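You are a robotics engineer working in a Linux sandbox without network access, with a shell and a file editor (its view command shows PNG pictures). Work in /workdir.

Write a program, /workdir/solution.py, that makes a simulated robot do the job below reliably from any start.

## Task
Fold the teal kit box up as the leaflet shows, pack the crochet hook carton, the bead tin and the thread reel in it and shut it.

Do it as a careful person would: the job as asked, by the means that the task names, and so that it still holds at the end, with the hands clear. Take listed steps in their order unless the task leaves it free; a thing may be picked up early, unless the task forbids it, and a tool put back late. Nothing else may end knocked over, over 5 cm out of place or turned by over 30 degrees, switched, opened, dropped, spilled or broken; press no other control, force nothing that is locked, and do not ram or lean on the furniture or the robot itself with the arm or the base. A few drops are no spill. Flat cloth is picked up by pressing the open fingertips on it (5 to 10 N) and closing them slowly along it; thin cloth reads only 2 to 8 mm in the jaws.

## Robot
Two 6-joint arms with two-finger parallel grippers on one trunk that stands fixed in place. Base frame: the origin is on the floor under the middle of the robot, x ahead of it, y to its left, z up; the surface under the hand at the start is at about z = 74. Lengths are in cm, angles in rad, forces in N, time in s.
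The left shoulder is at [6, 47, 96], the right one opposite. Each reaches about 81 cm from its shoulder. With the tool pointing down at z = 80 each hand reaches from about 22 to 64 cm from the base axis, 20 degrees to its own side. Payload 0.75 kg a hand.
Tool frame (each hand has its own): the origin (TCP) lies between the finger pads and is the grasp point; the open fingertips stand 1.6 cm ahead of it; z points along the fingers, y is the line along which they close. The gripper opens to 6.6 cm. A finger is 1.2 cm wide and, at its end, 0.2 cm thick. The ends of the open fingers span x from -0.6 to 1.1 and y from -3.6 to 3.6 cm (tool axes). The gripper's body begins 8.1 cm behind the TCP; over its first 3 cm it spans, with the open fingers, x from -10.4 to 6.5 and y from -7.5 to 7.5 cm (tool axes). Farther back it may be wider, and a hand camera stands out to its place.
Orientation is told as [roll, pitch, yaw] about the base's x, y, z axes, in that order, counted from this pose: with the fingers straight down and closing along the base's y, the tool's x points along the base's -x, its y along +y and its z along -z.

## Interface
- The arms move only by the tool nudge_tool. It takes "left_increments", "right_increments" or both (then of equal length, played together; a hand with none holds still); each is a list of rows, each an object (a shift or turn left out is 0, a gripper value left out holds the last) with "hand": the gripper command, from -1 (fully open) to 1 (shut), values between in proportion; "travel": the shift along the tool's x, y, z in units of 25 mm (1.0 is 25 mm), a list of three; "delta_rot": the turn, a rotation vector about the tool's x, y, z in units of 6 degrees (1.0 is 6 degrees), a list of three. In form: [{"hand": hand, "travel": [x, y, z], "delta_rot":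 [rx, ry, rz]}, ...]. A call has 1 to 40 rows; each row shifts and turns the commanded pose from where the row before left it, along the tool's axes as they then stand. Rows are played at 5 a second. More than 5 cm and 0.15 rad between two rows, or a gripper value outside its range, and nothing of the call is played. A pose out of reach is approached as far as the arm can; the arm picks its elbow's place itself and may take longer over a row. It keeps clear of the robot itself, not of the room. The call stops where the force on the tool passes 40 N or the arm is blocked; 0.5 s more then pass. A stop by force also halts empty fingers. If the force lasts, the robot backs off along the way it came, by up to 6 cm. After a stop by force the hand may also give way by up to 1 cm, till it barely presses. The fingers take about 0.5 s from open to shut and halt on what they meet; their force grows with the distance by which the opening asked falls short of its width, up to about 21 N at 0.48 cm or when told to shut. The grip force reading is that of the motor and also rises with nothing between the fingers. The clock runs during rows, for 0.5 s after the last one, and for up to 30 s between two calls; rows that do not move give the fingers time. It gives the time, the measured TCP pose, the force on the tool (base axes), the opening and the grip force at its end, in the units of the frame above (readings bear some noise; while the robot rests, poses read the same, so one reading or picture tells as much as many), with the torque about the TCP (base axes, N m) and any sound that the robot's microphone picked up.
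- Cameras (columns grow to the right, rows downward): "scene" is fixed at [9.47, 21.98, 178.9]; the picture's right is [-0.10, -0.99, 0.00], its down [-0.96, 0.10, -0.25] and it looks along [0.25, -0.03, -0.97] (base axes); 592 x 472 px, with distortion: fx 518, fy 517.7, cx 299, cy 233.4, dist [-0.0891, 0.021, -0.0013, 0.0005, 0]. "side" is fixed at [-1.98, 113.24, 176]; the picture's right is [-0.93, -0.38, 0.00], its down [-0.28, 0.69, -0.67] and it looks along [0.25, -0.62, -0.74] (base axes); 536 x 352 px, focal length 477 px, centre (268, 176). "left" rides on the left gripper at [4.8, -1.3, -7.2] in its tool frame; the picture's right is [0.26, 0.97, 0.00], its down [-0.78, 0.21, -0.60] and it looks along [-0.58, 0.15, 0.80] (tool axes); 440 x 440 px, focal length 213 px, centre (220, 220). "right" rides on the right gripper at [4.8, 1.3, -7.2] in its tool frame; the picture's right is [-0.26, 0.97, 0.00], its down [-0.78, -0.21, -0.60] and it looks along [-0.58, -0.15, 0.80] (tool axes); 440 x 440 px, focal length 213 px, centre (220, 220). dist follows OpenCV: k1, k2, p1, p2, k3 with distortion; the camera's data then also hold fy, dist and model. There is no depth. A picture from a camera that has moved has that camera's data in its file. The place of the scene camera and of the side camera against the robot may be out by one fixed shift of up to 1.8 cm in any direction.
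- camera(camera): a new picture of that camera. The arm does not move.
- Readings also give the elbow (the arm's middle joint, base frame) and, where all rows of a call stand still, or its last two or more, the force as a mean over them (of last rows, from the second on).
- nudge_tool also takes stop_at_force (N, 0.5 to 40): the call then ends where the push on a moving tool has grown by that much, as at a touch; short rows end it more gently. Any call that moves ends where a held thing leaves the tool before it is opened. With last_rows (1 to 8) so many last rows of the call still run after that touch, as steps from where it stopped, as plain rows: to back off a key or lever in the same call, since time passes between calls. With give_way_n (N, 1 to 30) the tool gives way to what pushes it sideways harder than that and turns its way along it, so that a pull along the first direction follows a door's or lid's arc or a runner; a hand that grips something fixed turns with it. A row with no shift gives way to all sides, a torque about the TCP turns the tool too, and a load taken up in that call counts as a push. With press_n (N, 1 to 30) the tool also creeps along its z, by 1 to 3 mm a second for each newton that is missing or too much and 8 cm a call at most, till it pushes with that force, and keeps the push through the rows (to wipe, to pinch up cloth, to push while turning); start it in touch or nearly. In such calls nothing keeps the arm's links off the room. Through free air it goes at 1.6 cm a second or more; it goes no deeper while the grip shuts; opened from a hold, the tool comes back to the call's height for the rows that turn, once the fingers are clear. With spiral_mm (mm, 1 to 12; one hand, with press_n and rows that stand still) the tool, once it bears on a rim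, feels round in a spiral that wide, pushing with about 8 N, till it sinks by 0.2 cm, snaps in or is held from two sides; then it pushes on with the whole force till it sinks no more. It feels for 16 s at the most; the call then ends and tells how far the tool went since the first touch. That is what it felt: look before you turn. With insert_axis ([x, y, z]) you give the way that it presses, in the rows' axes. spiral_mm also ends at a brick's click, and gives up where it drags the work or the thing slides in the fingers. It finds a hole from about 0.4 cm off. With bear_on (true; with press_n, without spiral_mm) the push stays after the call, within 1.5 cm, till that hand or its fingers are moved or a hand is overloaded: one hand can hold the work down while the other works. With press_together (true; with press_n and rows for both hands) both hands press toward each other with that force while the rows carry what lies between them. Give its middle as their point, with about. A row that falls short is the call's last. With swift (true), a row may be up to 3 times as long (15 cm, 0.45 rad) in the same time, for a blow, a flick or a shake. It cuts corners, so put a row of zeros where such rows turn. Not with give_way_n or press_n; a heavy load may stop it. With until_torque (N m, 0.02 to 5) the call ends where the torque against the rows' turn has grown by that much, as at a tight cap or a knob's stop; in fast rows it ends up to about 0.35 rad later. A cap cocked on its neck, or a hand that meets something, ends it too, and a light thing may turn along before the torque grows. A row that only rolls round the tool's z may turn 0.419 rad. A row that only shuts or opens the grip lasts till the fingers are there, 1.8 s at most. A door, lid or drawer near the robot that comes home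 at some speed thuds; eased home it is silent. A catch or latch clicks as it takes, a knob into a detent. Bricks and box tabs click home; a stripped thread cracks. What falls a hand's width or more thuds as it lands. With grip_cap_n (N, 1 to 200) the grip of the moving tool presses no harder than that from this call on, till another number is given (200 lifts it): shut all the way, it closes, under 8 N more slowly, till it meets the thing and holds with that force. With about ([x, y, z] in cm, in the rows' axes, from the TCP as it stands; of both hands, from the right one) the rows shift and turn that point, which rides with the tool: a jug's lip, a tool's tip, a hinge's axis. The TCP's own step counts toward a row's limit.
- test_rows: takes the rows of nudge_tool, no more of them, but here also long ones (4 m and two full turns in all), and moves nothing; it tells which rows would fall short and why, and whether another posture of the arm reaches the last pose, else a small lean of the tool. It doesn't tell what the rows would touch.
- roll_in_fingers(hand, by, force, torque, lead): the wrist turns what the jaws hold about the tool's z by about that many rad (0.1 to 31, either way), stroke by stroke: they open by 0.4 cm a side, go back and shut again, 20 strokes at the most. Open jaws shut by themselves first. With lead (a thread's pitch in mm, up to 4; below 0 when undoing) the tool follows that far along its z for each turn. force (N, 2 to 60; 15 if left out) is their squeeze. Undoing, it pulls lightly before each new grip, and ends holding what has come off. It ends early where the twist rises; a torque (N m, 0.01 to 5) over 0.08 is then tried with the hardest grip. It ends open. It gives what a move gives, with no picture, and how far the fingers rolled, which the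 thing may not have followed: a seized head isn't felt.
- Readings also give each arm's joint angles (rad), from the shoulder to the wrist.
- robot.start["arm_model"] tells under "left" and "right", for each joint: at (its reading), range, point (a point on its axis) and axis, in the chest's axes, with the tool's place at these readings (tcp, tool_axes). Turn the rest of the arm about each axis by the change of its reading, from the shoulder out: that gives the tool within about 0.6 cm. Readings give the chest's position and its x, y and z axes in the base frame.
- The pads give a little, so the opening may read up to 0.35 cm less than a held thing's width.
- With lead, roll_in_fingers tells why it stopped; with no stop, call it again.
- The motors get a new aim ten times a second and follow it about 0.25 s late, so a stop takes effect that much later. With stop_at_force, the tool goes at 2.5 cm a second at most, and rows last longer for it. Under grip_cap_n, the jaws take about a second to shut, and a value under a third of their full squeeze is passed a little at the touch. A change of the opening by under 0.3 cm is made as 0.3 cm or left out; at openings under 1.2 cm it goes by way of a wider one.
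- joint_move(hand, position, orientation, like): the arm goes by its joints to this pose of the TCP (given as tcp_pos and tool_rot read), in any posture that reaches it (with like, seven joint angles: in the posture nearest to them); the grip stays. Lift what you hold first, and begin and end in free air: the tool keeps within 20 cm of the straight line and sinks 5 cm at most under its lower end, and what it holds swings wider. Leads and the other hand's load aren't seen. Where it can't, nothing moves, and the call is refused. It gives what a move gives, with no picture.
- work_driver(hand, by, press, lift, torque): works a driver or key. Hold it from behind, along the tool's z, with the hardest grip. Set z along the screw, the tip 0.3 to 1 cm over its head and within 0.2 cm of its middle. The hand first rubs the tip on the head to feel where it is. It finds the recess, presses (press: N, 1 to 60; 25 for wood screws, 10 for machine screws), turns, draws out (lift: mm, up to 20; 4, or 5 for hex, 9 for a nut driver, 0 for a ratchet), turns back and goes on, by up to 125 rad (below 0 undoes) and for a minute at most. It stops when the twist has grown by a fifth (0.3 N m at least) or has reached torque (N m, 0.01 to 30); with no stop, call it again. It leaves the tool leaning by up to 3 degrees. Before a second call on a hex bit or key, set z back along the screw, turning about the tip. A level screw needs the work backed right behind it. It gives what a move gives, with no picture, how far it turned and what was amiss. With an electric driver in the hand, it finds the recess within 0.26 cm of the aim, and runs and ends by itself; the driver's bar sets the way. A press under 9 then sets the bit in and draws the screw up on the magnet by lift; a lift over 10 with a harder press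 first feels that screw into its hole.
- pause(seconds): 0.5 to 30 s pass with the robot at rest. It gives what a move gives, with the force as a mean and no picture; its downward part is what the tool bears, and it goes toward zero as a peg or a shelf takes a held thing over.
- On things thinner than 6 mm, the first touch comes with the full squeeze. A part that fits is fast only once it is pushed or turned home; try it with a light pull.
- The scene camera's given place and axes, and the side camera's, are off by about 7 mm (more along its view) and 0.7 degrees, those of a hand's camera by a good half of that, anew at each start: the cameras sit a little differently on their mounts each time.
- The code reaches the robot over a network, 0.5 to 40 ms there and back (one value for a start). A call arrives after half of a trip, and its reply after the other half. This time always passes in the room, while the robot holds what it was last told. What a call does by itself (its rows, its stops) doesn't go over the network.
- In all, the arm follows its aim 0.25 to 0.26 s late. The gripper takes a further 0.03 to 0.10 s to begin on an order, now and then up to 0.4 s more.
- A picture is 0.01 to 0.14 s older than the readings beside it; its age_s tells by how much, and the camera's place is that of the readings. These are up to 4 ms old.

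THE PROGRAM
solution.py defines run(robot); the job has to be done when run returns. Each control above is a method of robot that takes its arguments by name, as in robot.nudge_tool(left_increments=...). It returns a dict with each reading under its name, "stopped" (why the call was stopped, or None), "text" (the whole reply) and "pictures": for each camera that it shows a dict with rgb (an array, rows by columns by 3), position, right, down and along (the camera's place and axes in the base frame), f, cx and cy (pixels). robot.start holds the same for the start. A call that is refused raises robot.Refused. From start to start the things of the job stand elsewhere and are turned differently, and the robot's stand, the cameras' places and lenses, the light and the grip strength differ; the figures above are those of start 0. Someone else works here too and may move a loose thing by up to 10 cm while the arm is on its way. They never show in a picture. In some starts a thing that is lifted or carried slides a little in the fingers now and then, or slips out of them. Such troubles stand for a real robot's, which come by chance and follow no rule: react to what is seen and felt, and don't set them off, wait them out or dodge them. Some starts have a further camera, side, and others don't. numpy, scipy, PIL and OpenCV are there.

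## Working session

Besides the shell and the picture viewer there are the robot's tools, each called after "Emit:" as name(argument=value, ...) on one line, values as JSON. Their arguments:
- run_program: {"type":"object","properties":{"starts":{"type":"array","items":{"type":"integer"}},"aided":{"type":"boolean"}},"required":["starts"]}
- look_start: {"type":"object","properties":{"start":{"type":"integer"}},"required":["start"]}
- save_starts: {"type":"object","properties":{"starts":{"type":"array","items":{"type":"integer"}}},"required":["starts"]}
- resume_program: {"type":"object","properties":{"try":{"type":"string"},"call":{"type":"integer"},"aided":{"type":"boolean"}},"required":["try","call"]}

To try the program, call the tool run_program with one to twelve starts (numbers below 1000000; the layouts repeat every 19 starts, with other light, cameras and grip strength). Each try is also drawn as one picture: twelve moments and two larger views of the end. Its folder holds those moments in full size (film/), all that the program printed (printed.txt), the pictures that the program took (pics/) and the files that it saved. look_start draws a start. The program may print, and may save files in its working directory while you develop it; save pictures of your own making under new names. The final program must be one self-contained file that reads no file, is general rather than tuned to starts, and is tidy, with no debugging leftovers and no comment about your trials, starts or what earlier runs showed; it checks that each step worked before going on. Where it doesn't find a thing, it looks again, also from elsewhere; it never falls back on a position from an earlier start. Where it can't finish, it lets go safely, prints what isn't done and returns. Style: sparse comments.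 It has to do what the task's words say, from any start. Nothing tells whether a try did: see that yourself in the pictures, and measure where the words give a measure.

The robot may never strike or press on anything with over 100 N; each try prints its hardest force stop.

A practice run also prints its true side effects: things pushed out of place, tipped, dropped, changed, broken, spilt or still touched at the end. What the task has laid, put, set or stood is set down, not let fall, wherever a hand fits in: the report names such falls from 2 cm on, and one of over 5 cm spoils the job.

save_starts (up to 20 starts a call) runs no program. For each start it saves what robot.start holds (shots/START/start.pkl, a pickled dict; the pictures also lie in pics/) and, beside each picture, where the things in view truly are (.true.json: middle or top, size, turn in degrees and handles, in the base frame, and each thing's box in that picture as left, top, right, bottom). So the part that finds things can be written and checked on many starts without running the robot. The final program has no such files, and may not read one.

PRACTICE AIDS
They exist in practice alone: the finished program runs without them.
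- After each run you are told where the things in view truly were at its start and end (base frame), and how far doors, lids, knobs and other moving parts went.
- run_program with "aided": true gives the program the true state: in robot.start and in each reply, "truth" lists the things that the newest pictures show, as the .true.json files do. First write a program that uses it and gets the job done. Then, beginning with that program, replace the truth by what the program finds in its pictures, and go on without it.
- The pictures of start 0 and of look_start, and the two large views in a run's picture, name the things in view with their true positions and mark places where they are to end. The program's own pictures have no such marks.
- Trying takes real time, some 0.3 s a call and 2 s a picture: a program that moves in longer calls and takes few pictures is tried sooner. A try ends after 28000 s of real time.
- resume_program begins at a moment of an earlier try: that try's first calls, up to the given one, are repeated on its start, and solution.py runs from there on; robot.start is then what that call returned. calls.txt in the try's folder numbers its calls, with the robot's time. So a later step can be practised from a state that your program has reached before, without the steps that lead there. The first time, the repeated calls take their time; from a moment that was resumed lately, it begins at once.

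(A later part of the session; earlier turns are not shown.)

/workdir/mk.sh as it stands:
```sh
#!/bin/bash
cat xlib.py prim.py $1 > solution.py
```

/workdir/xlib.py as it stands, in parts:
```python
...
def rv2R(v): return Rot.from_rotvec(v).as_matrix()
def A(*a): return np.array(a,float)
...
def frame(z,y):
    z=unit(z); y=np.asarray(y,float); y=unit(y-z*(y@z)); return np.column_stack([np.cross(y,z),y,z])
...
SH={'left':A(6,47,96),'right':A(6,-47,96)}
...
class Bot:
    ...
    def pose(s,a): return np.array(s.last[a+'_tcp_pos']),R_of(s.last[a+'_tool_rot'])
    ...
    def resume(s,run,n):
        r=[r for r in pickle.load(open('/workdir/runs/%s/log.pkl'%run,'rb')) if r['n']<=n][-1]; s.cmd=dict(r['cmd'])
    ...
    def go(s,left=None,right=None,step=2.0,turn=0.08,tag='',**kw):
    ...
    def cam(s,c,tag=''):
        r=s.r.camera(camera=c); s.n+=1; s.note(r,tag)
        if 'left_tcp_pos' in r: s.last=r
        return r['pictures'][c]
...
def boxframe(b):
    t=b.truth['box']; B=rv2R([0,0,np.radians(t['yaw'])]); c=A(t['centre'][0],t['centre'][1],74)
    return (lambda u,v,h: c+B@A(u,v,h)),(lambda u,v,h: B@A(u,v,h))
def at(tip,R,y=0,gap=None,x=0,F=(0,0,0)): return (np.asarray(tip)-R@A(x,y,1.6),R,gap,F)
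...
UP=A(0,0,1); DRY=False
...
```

Emit:
resume_program(try="021_start5", call=6, aided=true)

```text
start 5: the program ran to its end; ended at 173 s after 66 calls; force stops 2, the hardest at 40 N; side effects: none; picture: runs/023_start5/film.png
truly, at the start (base frame, cm): teal kit box middle [46.8, 6.6, 74.1], turned -1.0 degrees; crochet hook carton middle [41.3, -33.9, 74.8], turned -35.0 degrees; teal kit box inside top [46.8, 6.7, 74.2], turned -1.0 degrees; bead tin middle [33.6, -22.1, 74.9], turned -60.0 degrees; thread reel middle [55.9, -17.4, 74.9], turned -78.0 degrees; teal kit box left side middle [35.5, 6.8, 74.1], turned to -0.0 degrees (shut 90.0, open 0.0); teal kit box left front ear middle [35.3, -4.3, 74.1], turned to -0.0 degrees (shut 90.0, open 0.0); teal kit box left back ear middle [35.7, 17.9, 74.1], turned to 0.0 degrees (shut 90.0, open 0.0); teal kit box front wall middle [46.6, -4.6, 74.1], turned to -0.0 degrees (shut 90.0, open 0.0); teal kit box inner wall middle [46.4, -10.4, 74.1], turned to -0.0 degrees (shut 90.0, open 0.0); teal kit box wall top middle [46.5, -7.5, 74.1], turned to -0.0 degrees (shut 90.0, open 0.0); teal kit box back wall middle [47.0, 17.8, 74.1], turned to -0.0 degrees (shut 90.0, open 0.0); teal kit box left lid wing middle [36.8, 29.1, 74.1], turned to 0.0 degrees (shut 90.0, open 0.0); teal kit box right side middle [58.1, 6.4, 74.1], turned to -0.0 degrees (shut 90.0, open 0.0); teal kit box lid middle [47.2, 28.6, 74.1], turned to 0.0 degrees (shut 90.0, open 0.0); teal kit box right front ear middle [57.8, -4.8, 74.1], turned to -0.0 degrees (shut 90.0, open 0.0)
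truly, at the end (base frame, cm): teal kit box middle [47.7, 7.1, 74.1], turned -1.0 degrees; crochet hook carton middle [41.3, -33.9, 74.8], turned -35.0 degrees; teal kit box inside top [47.7, 7.2, 74.2], turned -1.0 degrees; bead tin middle [33.6, -22.1, 74.9], turned -60.0 degrees; thread reel middle [55.9, -17.4, 74.9], turned -78.0 degrees; teal kit box left side middle [36.4, 7.3, 74.1], turned to 0.1 degrees (shut 90.0, open 0.0); teal kit box front wall middle [47.6, -4.1, 74.1], turned to 0.0 degrees (shut 90.0, open 0.0); teal kit box wall top middle [47.5, -7.0, 74.1], turned to -0.0 degrees (shut 90.0, open 0.0); teal kit box left front ear middle [36.3, -3.9, 74.1], turned to 0.2 degrees (shut 90.0, open 0.0); teal kit box right side middle [59.1, 6.9, 74.1], turned to 0.4 degrees (shut 90.0, open 0.0); teal kit box inner wall middle [47.5, -9.9, 74.1], turned to -0.0 degrees (shut 90.0, open 0.0); teal kit box left back ear middle [36.6, 18.4, 74.1], turned to 0.3 degrees (shut 90.0, open 0.0); teal kit box right front ear middle [58.8, -4.2, 74.1], turned to 0.2 degrees (shut 90.0, open 0.0); teal kit box back wall middle [47.9, 18.3, 74.1], turned to 0.0 degrees (shut 90.0, open 0.0); teal kit box right back ear middle [59.2, 18.0, 74.1], turned to 0.5 degrees (shut 90.0, open 0.0); teal kit box left lid wing middle [37.7, 29.6, 74.1], turned to 0.0 degrees (shut 90.0, open 0.0)
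truly, parts that move: teal kit box left side turns from 90 (shut) to 0 (open) degrees: -0 at the start, -0 to 13.4 on the way, 0.1 at the end; teal kit box left front ear turns from 90 (shut) to 0 (open) degrees: -0 at the start, -0 to 0.3 on the way, 0.2 at the end; teal kit box left back ear turns from 90 (shut) to 0 (open) degrees: 0 at the start, 0 to 0.4 on the way, 0.3 at the end; teal kit box front wall turns from 90 (shut) to 0 (open) degrees: -0 at the start, -0 to 0.2 on the way, 0 at the end; teal kit box inner wall turns from 90 (shut) to 0 (open) degrees: -0 at the start, -0 to -0 on the way, -0 at the end; teal kit box wall top turns from 90 (shut) to 0 (open) degrees: -0 at the start, -0.1 to -0 on the way, -0 at the end; teal kit box back wall turns from 90 (shut) to 0 (open) degrees: -0 at the start, -0 to 0.1 on the way, 0 at the end; teal kit box left lid wing turns from 90 (shut) to 0 (open) degrees: 0 at the start, 0 to 0.1 on the way, 0 at the end
(-5, 0, 12, 1, 3, 0.6) at 0.85 z 74.00 g 6.36 f 5.2 | a 12.0 g 5.99 f 1.8 at -0.60 z 75.26 | a 13.4 -> 0.1 [42.0, 7.8]
(-5, 0, 12, 1, 5, 0.6) at 0.86 z 74.01 g 6.47 f 5.2 | a 0.2 g 4.70 f 0.1 at -1.98 z 75.60 -> 0.2 [42.1, 7.7]
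(-5, 0, 12, 1, 8, 0.6) at 0.90 z 74.00 g 6.47 f 5.9 | a -0.0 g 5.40 f 0.1 at -0.80 z 75.11 -> 0.0 [42.2, 7.6]
(-5, 0, 12, 1, 1.5, 0.6) at 0.86 z 74.02 g 3.85 f 7.9 | a 0.0 g 2.66 f 0.0 at -3.08 z 75.64 -> 0.0 [43.1, 7.3]
(-5, 0, 12, 2, None, 0.6) at -0.09 z 74.00 | a 8.8 g 6.59 f 1.2 at -0.59 z 74.80 | a 10.7 -> 0.0 [43.3, 7.1]
   >> 29 stopped in row 12 (left hand): the force on the tool passed its limit at 40 N (the readings are from after the stop); the commanded pose is now the measured one
(-5, 0, 12, 3, None, 0.6) at 0.07 z 74.00 | a -0.0 g 6.59 f 0.1 at -2.86 z 75.28 -> -0.0 [43.8, 7.1]
(-2.5, 0, 12, 1, 4, 0.6) at 0.99 z 74.02 g 6.36 f 6.2 | a -0.0 g 4.40 f 0.1 at -2.11 z 75.76 -> -0.0 [44.6, 7.1]
(-12, 0, 12, 1, 4, 0.6) at 1.19 z 73.99 g 6.44 f 3.9 | a -0.0 g 4.81 f 0.0 at -1.67 z 75.59 -> -0.0 [44.8, 7.1]
   >> 44 stopped in row 1 (left hand): the force on the tool passed its limit at 40 N (the readings are from after the stop); the commanded pose is now the measured one
(-25, 0, 12, 1, 4, 0.6) at 1.13 z 74.01 g 4.62 f 0.0 | a -0.0 g 2.22 f 0.1 at -3.08 z 76.37 -> -0.0 [44.8, 7.1]
(-5, 12, 12, 1, 4, 0.6) at 0.47 z 74.16 g 6.40 f 2.9 | a 0.0 g 4.62 f 0.0 at -1.90 z 75.29 -> 0.0 [44.9, 7.1]
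(-5, -12, 12, 1, 4, 0.6) at 0.97 z 74.10 g 6.33 f 5.6 | a -0.0 g 4.74 f 0.0 at -1.95 z 75.77 -> -0.0 [45.8, 7.1]
(-5, 0, 12, 1, 4, 0.2) at 0.88 z 74.01 g 6.47 f 6.2 | a 0.0 g 3.59 f 0.2 at -2.53 z 75.48 -> 0.0 [47.0, 7.1]
   >> 65 ['left hand out of reach, approached as far as the arm can: row 4 (row 4: the arm would meet the other arm; short by 1.2 cm and 0.017 rad)']
(-5, 0, 12, 1, 4, 2) at 0.84 z 74.01 g 6.47 f 6.1 | a 0.1 g 5.29 f 0.1 at -1.79 z 74.31 -> 0.1 [47.7, 7.1]
```

```bash
cd /workdir
cat > prim.py <<'E'
def rolled(o,sgn,roll=0,pitch=0):
    # o: outward direction of the flap; sgn: side (tool y) of the outer finger
    t=np.radians(roll); R=frame(o*np.sin(t)-UP*np.cos(t),o*sgn)
    return R@rv2R([0,np.radians(pitch),0])
def natural(a,c,o):
    return 1 if np.cross(UP,c-SH[a])@o>0 else -1
def pinch(b,a,c,o,L,top,F=16,cap1=14,cap2=4,phi=-1.3,turn=.14,pitch=0,sgn=None,F2=10,clear=.45):
    sgn=sgn or natural(a,c,o); m=c+o*(L+clear-3.3)+UP*.08; R=rolled(o,sgn,phi,pitch); x=.25-.55*np.sign(pitch)
    b.go(**{a:[at(m+4*UP,R,0,6.6,x),at(m+UP,R,x=x)]},grip_cap_n=200)
    b.go(**{a:[at(m,R,x=x),at(m,R,x=x,F=-F*UP)]},step=.5)
    p,S=b.pose(a); s='at %.2f z %.2f r %.1f'%((p+S@A(0,sgn*3.3,1.6)-c)@o-L,(p+S@A(x,0,1.6))[2],np.degrees(np.arcsin(S[2,1]*sgn)))
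    w=at(m,R,0,0,x,F=-F*UP)
    b.go(**{a:[w]*3},grip_cap_n=cap1); g=b.last[a+'_finger_gap']; s+=' g %.2f f %.1f'%(g,b.last[a+'_gripper_force'])
    tip=m-o*g/2
    b.go(**{a:[w,at(tip,rolled(o,sgn,top,pitch),-sgn*g/2,0,x,F=-F2*UP)]},turn=turn,grip_cap_n=cap2)
    g=b.last[a+'_finger_gap']; s+=' | g %.2f f %.1f'%(g,b.last[a+'_gripper_force'])
    return s,(lambda:b.go(**{a:[at(tip+UP*.5,rolled(o,sgn,top,pitch),-sgn*3.3,6.6,x),at(tip+UP*4,rolled(o,sgn,top/2,pitch),-sgn*3.3,6.6,x)]},grip_cap_n=200))
E
cat > e12.py <<'E'
def job(b):
    b.resume('021_start5',5); b.cam('left')
    for name,u,v,ou,ov,L in [('left side',-8.6,2,-1,0,5.4),('right side',8.6,7,1,0,5.4),('left lid wing',-8.25,23,-1,0,4.75),('right lid wing',8.25,23,1,0,4.75),('lid flap',0,30.1,0,1,4.65)]:
        for kw in (dict(),dict(F=22,phi=-1.3),dict(phi=0),dict(phi=-2.6),dict(top=35)):
            P,D=boxframe(b); kw.setdefault('top',12)
            try: s,back=pinch(b,'left',P(u,v,0),D(ou,ov,0),L,**kw)
            except RuntimeError as e: print(name,e); break
            if name not in b.truth: b.cam('left')
            a=b.truth.get(name,{}).get('now'); back()
            print(name,kw,s,'a',a,'->',b.truth.get(name,{}).get('now'),b.truth['box']['centre'][:2],b.truth['box']['yaw'])
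            b.cam('left')
E
./mk.sh e12.py
```

```text
(no output)
```

Emit:
resume_program(try="021_start5", call=5, aided=true)

```text
start 5: the program ran to its end; ended at 269 s after 121 calls; force stops 0; side effects: none; picture: runs/024_start5/film.png
truly, at the start (base frame, cm): teal kit box middle [46.8, 6.6, 74.1], turned -1.0 degrees; crochet hook carton middle [41.3, -33.9, 74.8], turned -35.0 degrees; teal kit box inside top [46.8, 6.7, 74.2], turned -1.0 degrees; bead tin middle [33.6, -22.1, 74.9], turned -60.0 degrees; thread reel middle [55.9, -17.4, 74.9], turned -78.0 degrees; teal kit box left side middle [35.5, 6.8, 74.1], turned to -0.0 degrees (shut 90.0, open 0.0); teal kit box left front ear middle [35.3, -4.3, 74.1], turned to -0.0 degrees (shut 90.0, open 0.0); teal kit box left back ear middle [35.7, 17.9, 74.1], turned to 0.0 degrees (shut 90.0, open 0.0); teal kit box front wall middle [46.6, -4.6, 74.1], turned to -0.0 degrees (shut 90.0, open 0.0); teal kit box inner wall middle [46.4, -10.4, 74.1], turned to -0.0 degrees (shut 90.0, open 0.0); teal kit box wall top middle [46.5, -7.5, 74.1], turned to -0.0 degrees (shut 90.0, open 0.0); teal kit box back wall middle [47.0, 17.8, 74.1], turned to -0.0 degrees (shut 90.0, open 0.0); teal kit box left lid wing middle [36.8, 29.1, 74.1], turned to 0.0 degrees (shut 90.0, open 0.0); teal kit box right side middle [58.1, 6.4, 74.1], turned to -0.0 degrees (shut 90.0, open 0.0); teal kit box lid middle [47.2, 28.6, 74.1], turned to 0.0 degrees (shut 90.0, open 0.0); teal kit box right front ear middle [57.8, -4.8, 74.1], turned to -0.0 degrees (shut 90.0, open 0.0)
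truly, at the end (base frame, cm): teal kit box middle [43.7, -7.2, 74.1], turned -11.0 degrees; crochet hook carton middle [41.3, -33.9, 74.8], turned -35.0 degrees; teal kit box inside top [43.7, -7.1, 74.2], turned -11.0 degrees; bead tin middle [32.1, -28.1, 74.9], turned -73.0 degrees; thread reel middle [57.8, -19.1, 74.9], turned -61.0 degrees; teal kit box lid flap middle [50.0, 24.5, 74.1], turned to 0.0 degrees (shut 90.0, open 0.0); teal kit box lid middle [48.0, 14.3, 74.1], turned to 0.0 degrees (shut 90.0, open 0.0); teal kit box left lid wing middle [37.9, 16.7, 74.6], turned to 12.5 degrees (shut 90.0, open 0.0); teal kit box right lid wing middle [58.2, 12.7, 74.1], turned to 0.9 degrees (shut 90.0, open 0.0); teal kit box back wall middle [45.9, 3.7, 74.1], turned to -0.0 degrees (shut 90.0, open 0.0); teal kit box left back ear middle [34.8, 5.9, 74.1], turned to 0.0 degrees (shut 90.0, open 0.0); teal kit box inner wall middle [40.4, -23.9, 74.1], turned to 0.0 degrees (shut 90.0, open 0.0); teal kit box right back ear middle [56.9, 1.5, 74.1], turned to 0.0 degrees (shut 90.0, open 0.0); teal kit box wall top middle [41.0, -21.1, 74.1], turned to 0.0 degrees (shut 90.0, open 0.0); teal kit box front wall middle [41.5, -18.2, 74.1], turned to -0.0 degrees (shut 90.0, open 0.0); teal kit box left front ear middle [30.5, -16.0, 74.1], turned to -0.0 degrees (shut 90.0, open 0.0)
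truly, parts that move: teal kit box left side turns from 90 (shut) to 0 (open) degrees: -0 at the start, -0 to 1.2 on the way, 0.1 at the end; teal kit box left front ear turns from 90 (shut) to 0 (open) degrees: -0 at the start, -0 to 0.3 on the way, -0 at the end; teal kit box left back ear turns from 90 (shut) to 0 (open) degrees: 0 at the start, 0 to 0.3 on the way, 0 at the end; teal kit box front wall turns from 90 (shut) to 0 (open) degrees: -0 at the start, -0 to 0.3 on the way, -0 at the end; teal kit box inner wall turns from 90 (shut) to 0 (open) degrees: -0 at the start, -0 to 0.1 on the way, 0 at the end; teal kit box wall top turns from 90 (shut) to 0 (open) degrees: -0 at the start, -0 to 0.1 on the way, 0 at the end; teal kit box back wall turns from 90 (shut) to 0 (open) degrees: -0 at the start, -0.4 to 0.2 on the way, -0 at the end; teal kit box left lid wing turns from 90 (shut) to 0 (open) degrees: 0 at the start, 0 to 34.2 on the way, 12.5 at the end
left side {'top': 12} at 0.69 z 74.07 r -0.9 g 4.85 f 12.5 | g 3.33 f 0.1 a 0.0 -> 0.0 [41.4, 7.6] -6.0
left side {'F': 22, 'phi': -1.3, 'top': 12} at 0.73 z 74.09 r -0.8 g 5.00 f 11.7 | g 2.81 f 0.1 a 0.0 -> 0.0 [41.0, 7.4] -8.0
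left side {'phi': 0, 'top': 12} at 0.82 z 74.06 r 0.3 g 5.48 f 11.2 | g 3.89 f 0.1 a 1.2 -> 1.2 [41.0, 7.4] -8.0
left side {'phi': -2.6, 'top': 12} at 0.72 z 74.14 r -2.3 g 3.89 f 12.5 | g 1.66 f 0.1 a -0.0 -> -0.0 [41.2, 7.2] -8.0
left side {'top': 35} at 0.63 z 74.08 r -0.9 g 4.92 f 12.5 | g 2.92 f 0.0 a 0.0 -> 0.0 [42.4, 6.5] -11.0
right side unreachable left [54.66873662 10.99153687 79.67958817] None
left lid wing {'top': 12} at 0.90 z 74.10 r -0.6 g 4.85 f 11.6 | g 3.44 f 0.0 a 1.3 -> 1.3 [42.2, 6.4] -12.0
left lid wing {'F': 22, 'phi': -1.3, 'top': 12} at 0.74 z 74.11 r -0.9 g 4.66 f 12.6 | g 3.00 f 0.1 a 1.4 -> 1.4 [42.1, 6.3] -13.0
left lid wing {'phi': 0, 'top': 12} at 0.72 z 74.06 r 0.2 g 5.85 f 12.5 | g 4.55 f 0.1 a 1.2 -> 1.2 [41.8, 6.4] -13.0
left lid wing {'phi': -2.6, 'top': 12} at 0.75 z 74.15 r -1.9 g 3.89 f 12.1 | g 2.00 f 0.1 a 1.4 -> 1.4 [42.1, 6.2] -14.0
left lid wing {'top': 35} at 0.88 z 74.12 r -0.7 g 5.00 f 12.6 | g 4.62 f 5.1 a 34.2 -> 12.5 [43.3, 5.9] -14.0
right lid wing {'top': 12} at 0.25 z 74.16 r -1.7 g 0.00 f 18.3 | g 0.00 f 17.8 a 0.1 -> 0.2 [43.6, 5.5] -14.0
right lid wing {'F': 22, 'phi': -1.3, 'top': 12} at 0.28 z 74.19 r -1.6 g 5.99 f 12.3 | g 4.74 f 0.1 a 1.0 -> 1.0 [43.6, 5.4] -14.0
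right lid wing {'phi': 0, 'top': 12} at 0.26 z 74.24 r -0.4 g 0.00 f 9.8 | g 0.00 f 10.5 a 0.6 -> 0.6 [45.4, 4.6] -12.0
right lid wing {'phi': -2.6, 'top': 12} at 0.32 z 74.10 r -2.9 g 6.25 f 11.1 | g 4.81 f 0.0 a 0.5 -> 0.5 [45.3, 4.4] -12.0
right lid wing {'top': 35} at 0.23 z 74.16 r -1.9 g 6.36 f 12.3 | g 2.07 f 0.1 a 0.8 -> 0.8 [45.1, 4.2] -12.0
lid flap {'top': 12} at -0.11 z 74.26 r -2.1 g 0.00 f 6.9 | g 0.00 f 1.3 a 0.0 -> 0.0 [44.8, 2.3] -12.0
lid flap {'F': 22, 'phi': -1.3, 'top': 12} at -0.13 z 74.22 r -1.7 g 1.66 f 7.6 | g 0.00 f 7.9 a -0.0 -> -0.0 [44.5, 0.4] -11.0
lid flap {'phi': 0, 'top': 12} at -0.28 z 74.20 r -0.9 g 2.11 f 8.9 | g 0.00 f 22.2 a 0.0 -> 0.0 [44.4, -0.4] -11.0
lid flap {'phi': -2.6, 'top': 12} at -0.01 z 74.35 r -3.0 g 0.00 f 12.1 | g 0.00 f 11.8 a 0.0 -> 0.0 [44.0, -2.5] -11.0
lid flap {'top': 35} at -0.14 z 74.23 r -1.8 g 0.00 f 24.5 | g 0.00 f 24.4 a -0.1 -> 0.0 [43.7, -7.2] -11.0
```

```bash
cd /workdir; ls; cat xlib.py; cat prim.py; cat e12.py
```

```text
dry.py
e1.py
e10.py
e11.py
e12.py
e2.py
e3.py
e4.py
e5.py
e6.py
e7.py
e8.py
e9.py
fitk.py
fr.py
fr2.py
leaf.py
mk.sh
montage.py
pics
plot.py
pm.py
prim.py
rect.py
runs
shots
solution.py
start0
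tab.py
top.py
v
xlib.py
import numpy as np, cv2, json, pickle
from scipy.spatial.transform import Rotation as Rot
R0=np.diag([-1.,1,-1])
def R_of(rpy): return Rot.from_euler('xyz',rpy).as_matrix()@R0
def rpy_of(R): return Rot.from_matrix(R@R0).as_euler('xyz')
def rv2R(v): return Rot.from_rotvec(v).as_matrix()
def A(*a): return np.array(a,float)
def unit(v): return np.asarray(v,float)/np.linalg.norm(v)
def frame(z,y):
    z=unit(z); y=np.asarray(y,float); y=unit(y-z*(y@z)); return np.column_stack([np.cross(y,z),y,z])
def grip(gap): return float(np.clip(1-2*gap/6.6,-1,1))
SH={'left':A(6,47,96),'right':A(6,-47,96)}
def ik(a,p,R):
    w=p-20*R[:,2]-SH[a]; r=np.hypot(w[0],w[1]); d=np.hypot(r,w[2]); L1,L2=30.594,30.0
    if d>L1+L2-.05: return None
    psi=np.arctan2(w[1],w[0])
    el=np.arctan2(w[2],r)+np.arccos((L1*L1+d*d-L2*L2)/(2*L1*d))
    q2=np.pi/2-el-np.arctan2(6,30); q4=np.arccos((d*d-L1*L1-L2*L2)/(2*L1*L2))
    e=A(np.cos(psi),np.sin(psi),0); n=A(-e[1],e[0],0)
    f=e*np.cos(el-q4)+A(0,0,1)*np.sin(el-q4); dn=np.cross(n,f)
    z=R[:,2]; q6=np.arccos(np.clip(z@f,-1,1)); roll=np.arctan2(z@n,z@dn)
    n6=unit(np.cross(f,z)); q7=np.arctan2(np.cross(n6,R[:,1])@z,n6@R[:,1])
    return A(psi,q2,q4,roll,q6,q7,d)
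def fk(a,q):
    psi,q2,q4,roll,q6,q7=q[:6]; el=np.pi/2-q2-np.arctan2(6,30); up=A(0,0,1)
    e=A(np.cos(psi),np.sin(psi),0); n=A(-e[1],e[0],0)
    f=e*np.cos(el-q4)+up*np.sin(el-q4); dn=np.cross(n,f)
    w=SH[a]+30.594*(e*np.cos(el)+up*np.sin(el))+30*f
    z=f*np.cos(q6)+np.sin(q6)*(dn*np.cos(roll)+n*np.sin(roll)); n6=unit(np.cross(f,z))
    y=n6*np.cos(q7)+np.cross(z,n6)*np.sin(q7)
    return w+20*z,np.column_stack([np.cross(y,z),y,z])
def loads(q):
    el=np.pi/2-q[1]-np.arctan2(6,30); r1=np.cos(el); r2=np.cos(el-q[2])
    r3=np.cos(el-q[2])*np.cos(q[4])+np.sin(el-q[2])*np.sin(q[4])*np.cos(q[3])
    return r1,r2,r3
def band(q):
    r1,r2,r3=loads(q); g1=r1+.6*r2+.15*r3; g2=r2+.25*r3
    return A(-.002,-.0267+.0136*g1,-.0173+.0105*g2,-.004,-.0055,-.004),A(.004,-.0007+.0257*g1,.0032+.0063*g2,.004,.0047,.004)
KQ=A(90,265,227,12,37,10)
def sag(a,q,F):
    p=fk(a,q)[0]; return np.array([(fk(a,q+d)[0]-p)@F/1e-2 for d in np.eye(6)*1e-4])/KQ
def wrap(x): return (x+np.pi)%(2*np.pi)-np.pi
class Bot:
    def __init__(s,robot):
        s.r=robot; s.last=robot.start; s.cmd={}; s.des={}; s.state={}; s.log=[]; s.n=0; s.truth={}
        for a in ('left','right'): s.sync(a)
        s.note(robot.start,'start')
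    def pose(s,a): return np.array(s.last[a+'_tcp_pos']),R_of(s.last[a+'_tool_rot'])
    def sync(s,a): s.cmd[a]=s.pose(a); s.des.pop(a,None)
    def resume(s,run,n):
        r=[r for r in pickle.load(open('/workdir/runs/%s/log.pkl'%run,'rb')) if r['n']<=n][-1]; s.cmd=dict(r['cmd'])
    def note(s,r,tag):
        for t in r.get('truth',[]) or []: s.truth[t['name'].replace('teal kit box ','').replace('teal kit ','')]=t
        s.log.append(dict(r,tag=tag,cmd=dict(s.cmd),n=s.n))
    def save(s): pickle.dump(s.log,open('log.pkl','wb'))
    def rows(s,a,way,step,turn):
        p,R=s.cmd[a]; out=[]
        for w in way:
            q,S=np.array(w[0],float),w[1]
            rv=Rot.from_matrix(R.T@S).as_rotvec()
            n=int(max(1,np.ceil(np.linalg.norm(q-p)/step-1e-6),np.ceil(np.linalg.norm(rv)/turn-1e-6)))
            Rk=R
            for k in range(n):
                r={'travel':[float(v) for v in Rk.T@(q-p)/n/2.5],'delta_rot':[float(v) for v in rv/n/np.radians(6)]}
                if len(w)>2 and w[2] is not None: r['hand']=grip(w[2])
                out.append(r); Rk=Rk@rv2R(rv/n)
            p,R=q,S
        return out,(p,R)
    def move(s,left=None,right=None,step=3.0,turn=0.12,tag='',**kw):
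        rows={};end={}
        for a,w in (('left',left),('right',right)):
            if w: rows[a],end[a]=s.rows(a,w,step,turn)
        n=max(len(v) for v in rows.values())
        for a in rows: rows[a]+=[{'travel':[0,0,0]}]*(n-len(rows[a]))
        for k in range(0,n,40):
            r=s.r.nudge_tool(**{a+'_increments':v[k:k+40] for a,v in rows.items()},**kw); s.n+=1
            s.last=r
            extra=[l for l in r['text'].split('\n') if not l.startswith(('left_','right_','chest','time_s','left joints','right joints','stops so far'))]
            if r['stopped'] or extra: print('   >>',s.n,str(r['stopped'] or extra)[:170])
            cut=bool(r['stopped']) or 'out of reach' in r['text']
            if cut: break
        for a in rows:
            if cut: s.sync(a)
            else: s.cmd[a]=end[a]
        s.note(r,tag); return r
    def go(s,left=None,right=None,step=2.0,turn=0.08,tag='',**kw):
        W={}
        for a,way in (('left',left),('right',right)):
            if not way: continue
            p,R=s.des.get(a) or s.pose(a); qp=ik(a,*s.pose(a))[:6]; out=[]
            if a in s.des: e,F,fp=s.state[a]
            else: e,F,fp=np.clip(wrap(qp-ik(a,*s.cmd[a])[:6]),*band(qp)),np.zeros(3),np.zeros(6)
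            first=True
            for w in way:
                q,S=np.array(w[0],float),w[1]; rv=Rot.from_matrix(R.T@S).as_rotvec()
                G=np.asarray(w[3],float) if len(w)>3 else np.zeros(3)
                n=int(max(1,np.ceil(np.linalg.norm(q-p)/step-1e-6),np.ceil(np.linalg.norm(rv)/turn-1e-6),np.ceil(np.linalg.norm(G-F)/4-1e-6)))
                for k in range(1,n+1):
                    j=ik(a,p+(q-p)*k/n,R@rv2R(rv*k/n))
                    if j is None or j[1]>1.21 or j[4]<.15 or j[4]>2.15 or abs(j[5])>3.0: raise RuntimeError('unreachable %s %s %s'%(a,q,j))
                    j=j[:6]; lo,hi=band(j)
                    if first and a in s.des: qp=ik(a,p,R)[:6]
                    first=False
                    e=np.clip(e-wrap(j-qp)*8,lo,hi); qp=j
                    ff=sag(a,j,F+(G-F)*k/n)
                    e=np.clip(e-(ff-fp)*8,lo,hi); fp=ff
                    out.append(fk(a,j-e+ff)+(w[2] if len(w)>2 else None,))
                p,R,F=q,S,G
            W[a]=out; s.des[a]=(p,R); s.state[a]=(e,F,fp)
        return s.move(step=4.9,turn=.145,tag=tag,**W,**kw)
    def cam(s,c,tag=''):
        r=s.r.camera(camera=c); s.n+=1; s.note(r,tag)
        if 'left_tcp_pos' in r: s.last=r
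        return r['pictures'][c]
    def show(s,a,tag=''):
        p,R=s.pose(a); q,S=s.des.get(a) or s.cmd[a]
        print(s.n,tag,a,'p',p.round(2),'err',(p-q).round(2),np.degrees(Rot.from_matrix(R@S.T).as_rotvec()).round(1),'F',s.last[a+'_contact_force'],'gap',s.last[a+'_finger_gap'])
    def angles(s):
        return ' '.join('%s=%.0f'%(''.join(w[0] for w in k.split()),t['now']) for k,t in s.truth.items() if abs(t.get('now',0))>.5)+' box %s %s'%(s.truth['box']['centre'],s.truth['box']['yaw'])+' tilt %s'%s.truth['box']['tilt']
def run(robot):
    b=Bot(robot)
    try: job(b)
    finally: b.save()
def boxframe(b):
    t=b.truth['box']; B=rv2R([0,0,np.radians(t['yaw'])]); c=A(t['centre'][0],t['centre'][1],74)
    return (lambda u,v,h: c+B@A(u,v,h)),(lambda u,v,h: B@A(u,v,h))
def at(tip,R,y=0,gap=None,x=0,F=(0,0,0)): return (np.asarray(tip)-R@A(x,y,1.6),R,gap,F)
def tipof(b,a,y=0):
    p,R=b.pose(a); return p+R@A(0,y,1.6)
UP=A(0,0,1); DRY=False
def lean(a,tip,deg,spin=0,az=0):
    d=unit((np.asarray(tip)-SH[a])*A(1,1,0)); d=rv2R([0,0,np.radians(az)])@d; t=np.radians(deg)
    return frame(d*np.sin(t)-UP*np.cos(t),np.cross(UP,d))@rv2R([0,0,np.radians(spin)])
def rolled(o,sgn,roll=0,pitch=0):
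    # o: outward direction of the flap; sgn: side (tool y) of the outer finger
    t=np.radians(roll); R=frame(o*np.sin(t)-UP*np.cos(t),o*sgn)
    return R@rv2R([0,np.radians(pitch),0])
def natural(a,c,o):
    return 1 if np.cross(UP,c-SH[a])@o>0 else -1
def pinch(b,a,c,o,L,top,F=16,cap1=14,cap2=4,phi=-1.3,turn=.14,pitch=0,sgn=None,F2=10,clear=.45):
    sgn=sgn or natural(a,c,o); m=c+o*(L+clear-3.3)+UP*.08; R=rolled(o,sgn,phi,pitch); x=.25-.55*np.sign(pitch)
    b.go(**{a:[at(m+4*UP,R,0,6.6,x),at(m+UP,R,x=x)]},grip_cap_n=200)
    b.go(**{a:[at(m,R,x=x),at(m,R,x=x,F=-F*UP)]},step=.5)
    p,S=b.pose(a); s='at %.2f z %.2f r %.1f'%((p+S@A(0,sgn*3.3,1.6)-c)@o-L,(p+S@A(x,0,1.6))[2],np.degrees(np.arcsin(S[2,1]*sgn)))
    w=at(m,R,0,0,x,F=-F*UP)
    b.go(**{a:[w]*3},grip_cap_n=cap1); g=b.last[a+'_finger_gap']; s+=' g %.2f f %.1f'%(g,b.last[a+'_gripper_force'])
    tip=m-o*g/2
    b.go(**{a:[w,at(tip,rolled(o,sgn,top,pitch),-sgn*g/2,0,x,F=-F2*UP)]},turn=turn,grip_cap_n=cap2)
    g=b.last[a+'_finger_gap']; s+=' | g %.2f f %.1f'%(g,b.last[a+'_gripper_force'])
    return s,(lambda:b.go(**{a:[at(tip+UP*.5,rolled(o,sgn,top,pitch),-sgn*3.3,6.6,x),at(tip+UP*4,rolled(o,sgn,top/2,pitch),-sgn*3.3,6.6,x)]},grip_cap_n=200))
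def job(b):
    b.resume('021_start5',5); b.cam('left')
    for name,u,v,ou,ov,L in [('left side',-8.6,2,-1,0,5.4),('right side',8.6,7,1,0,5.4),('left lid wing',-8.25,23,-1,0,4.75),('right lid wing',8.25,23,1,0,4.75),('lid flap',0,30.1,0,1,4.65)]:
        for kw in (dict(),dict(F=22,phi=-1.3),dict(phi=0),dict(phi=-2.6),dict(top=35)):
            P,D=boxframe(b); kw.setdefault('top',12)
            try: s,back=pinch(b,'left',P(u,v,0),D(ou,ov,0),L,**kw)
            except RuntimeError as e: print(name,e); break
            if name not in b.truth: b.cam('left')
            a=b.truth.get(name,{}).get('now'); back()
            print(name,kw,s,'a',a,'->',b.truth.get(name,{}).get('now'),b.truth['box']['centre'][:2],b.truth['box']['yaw'])
            b.cam('left')
```

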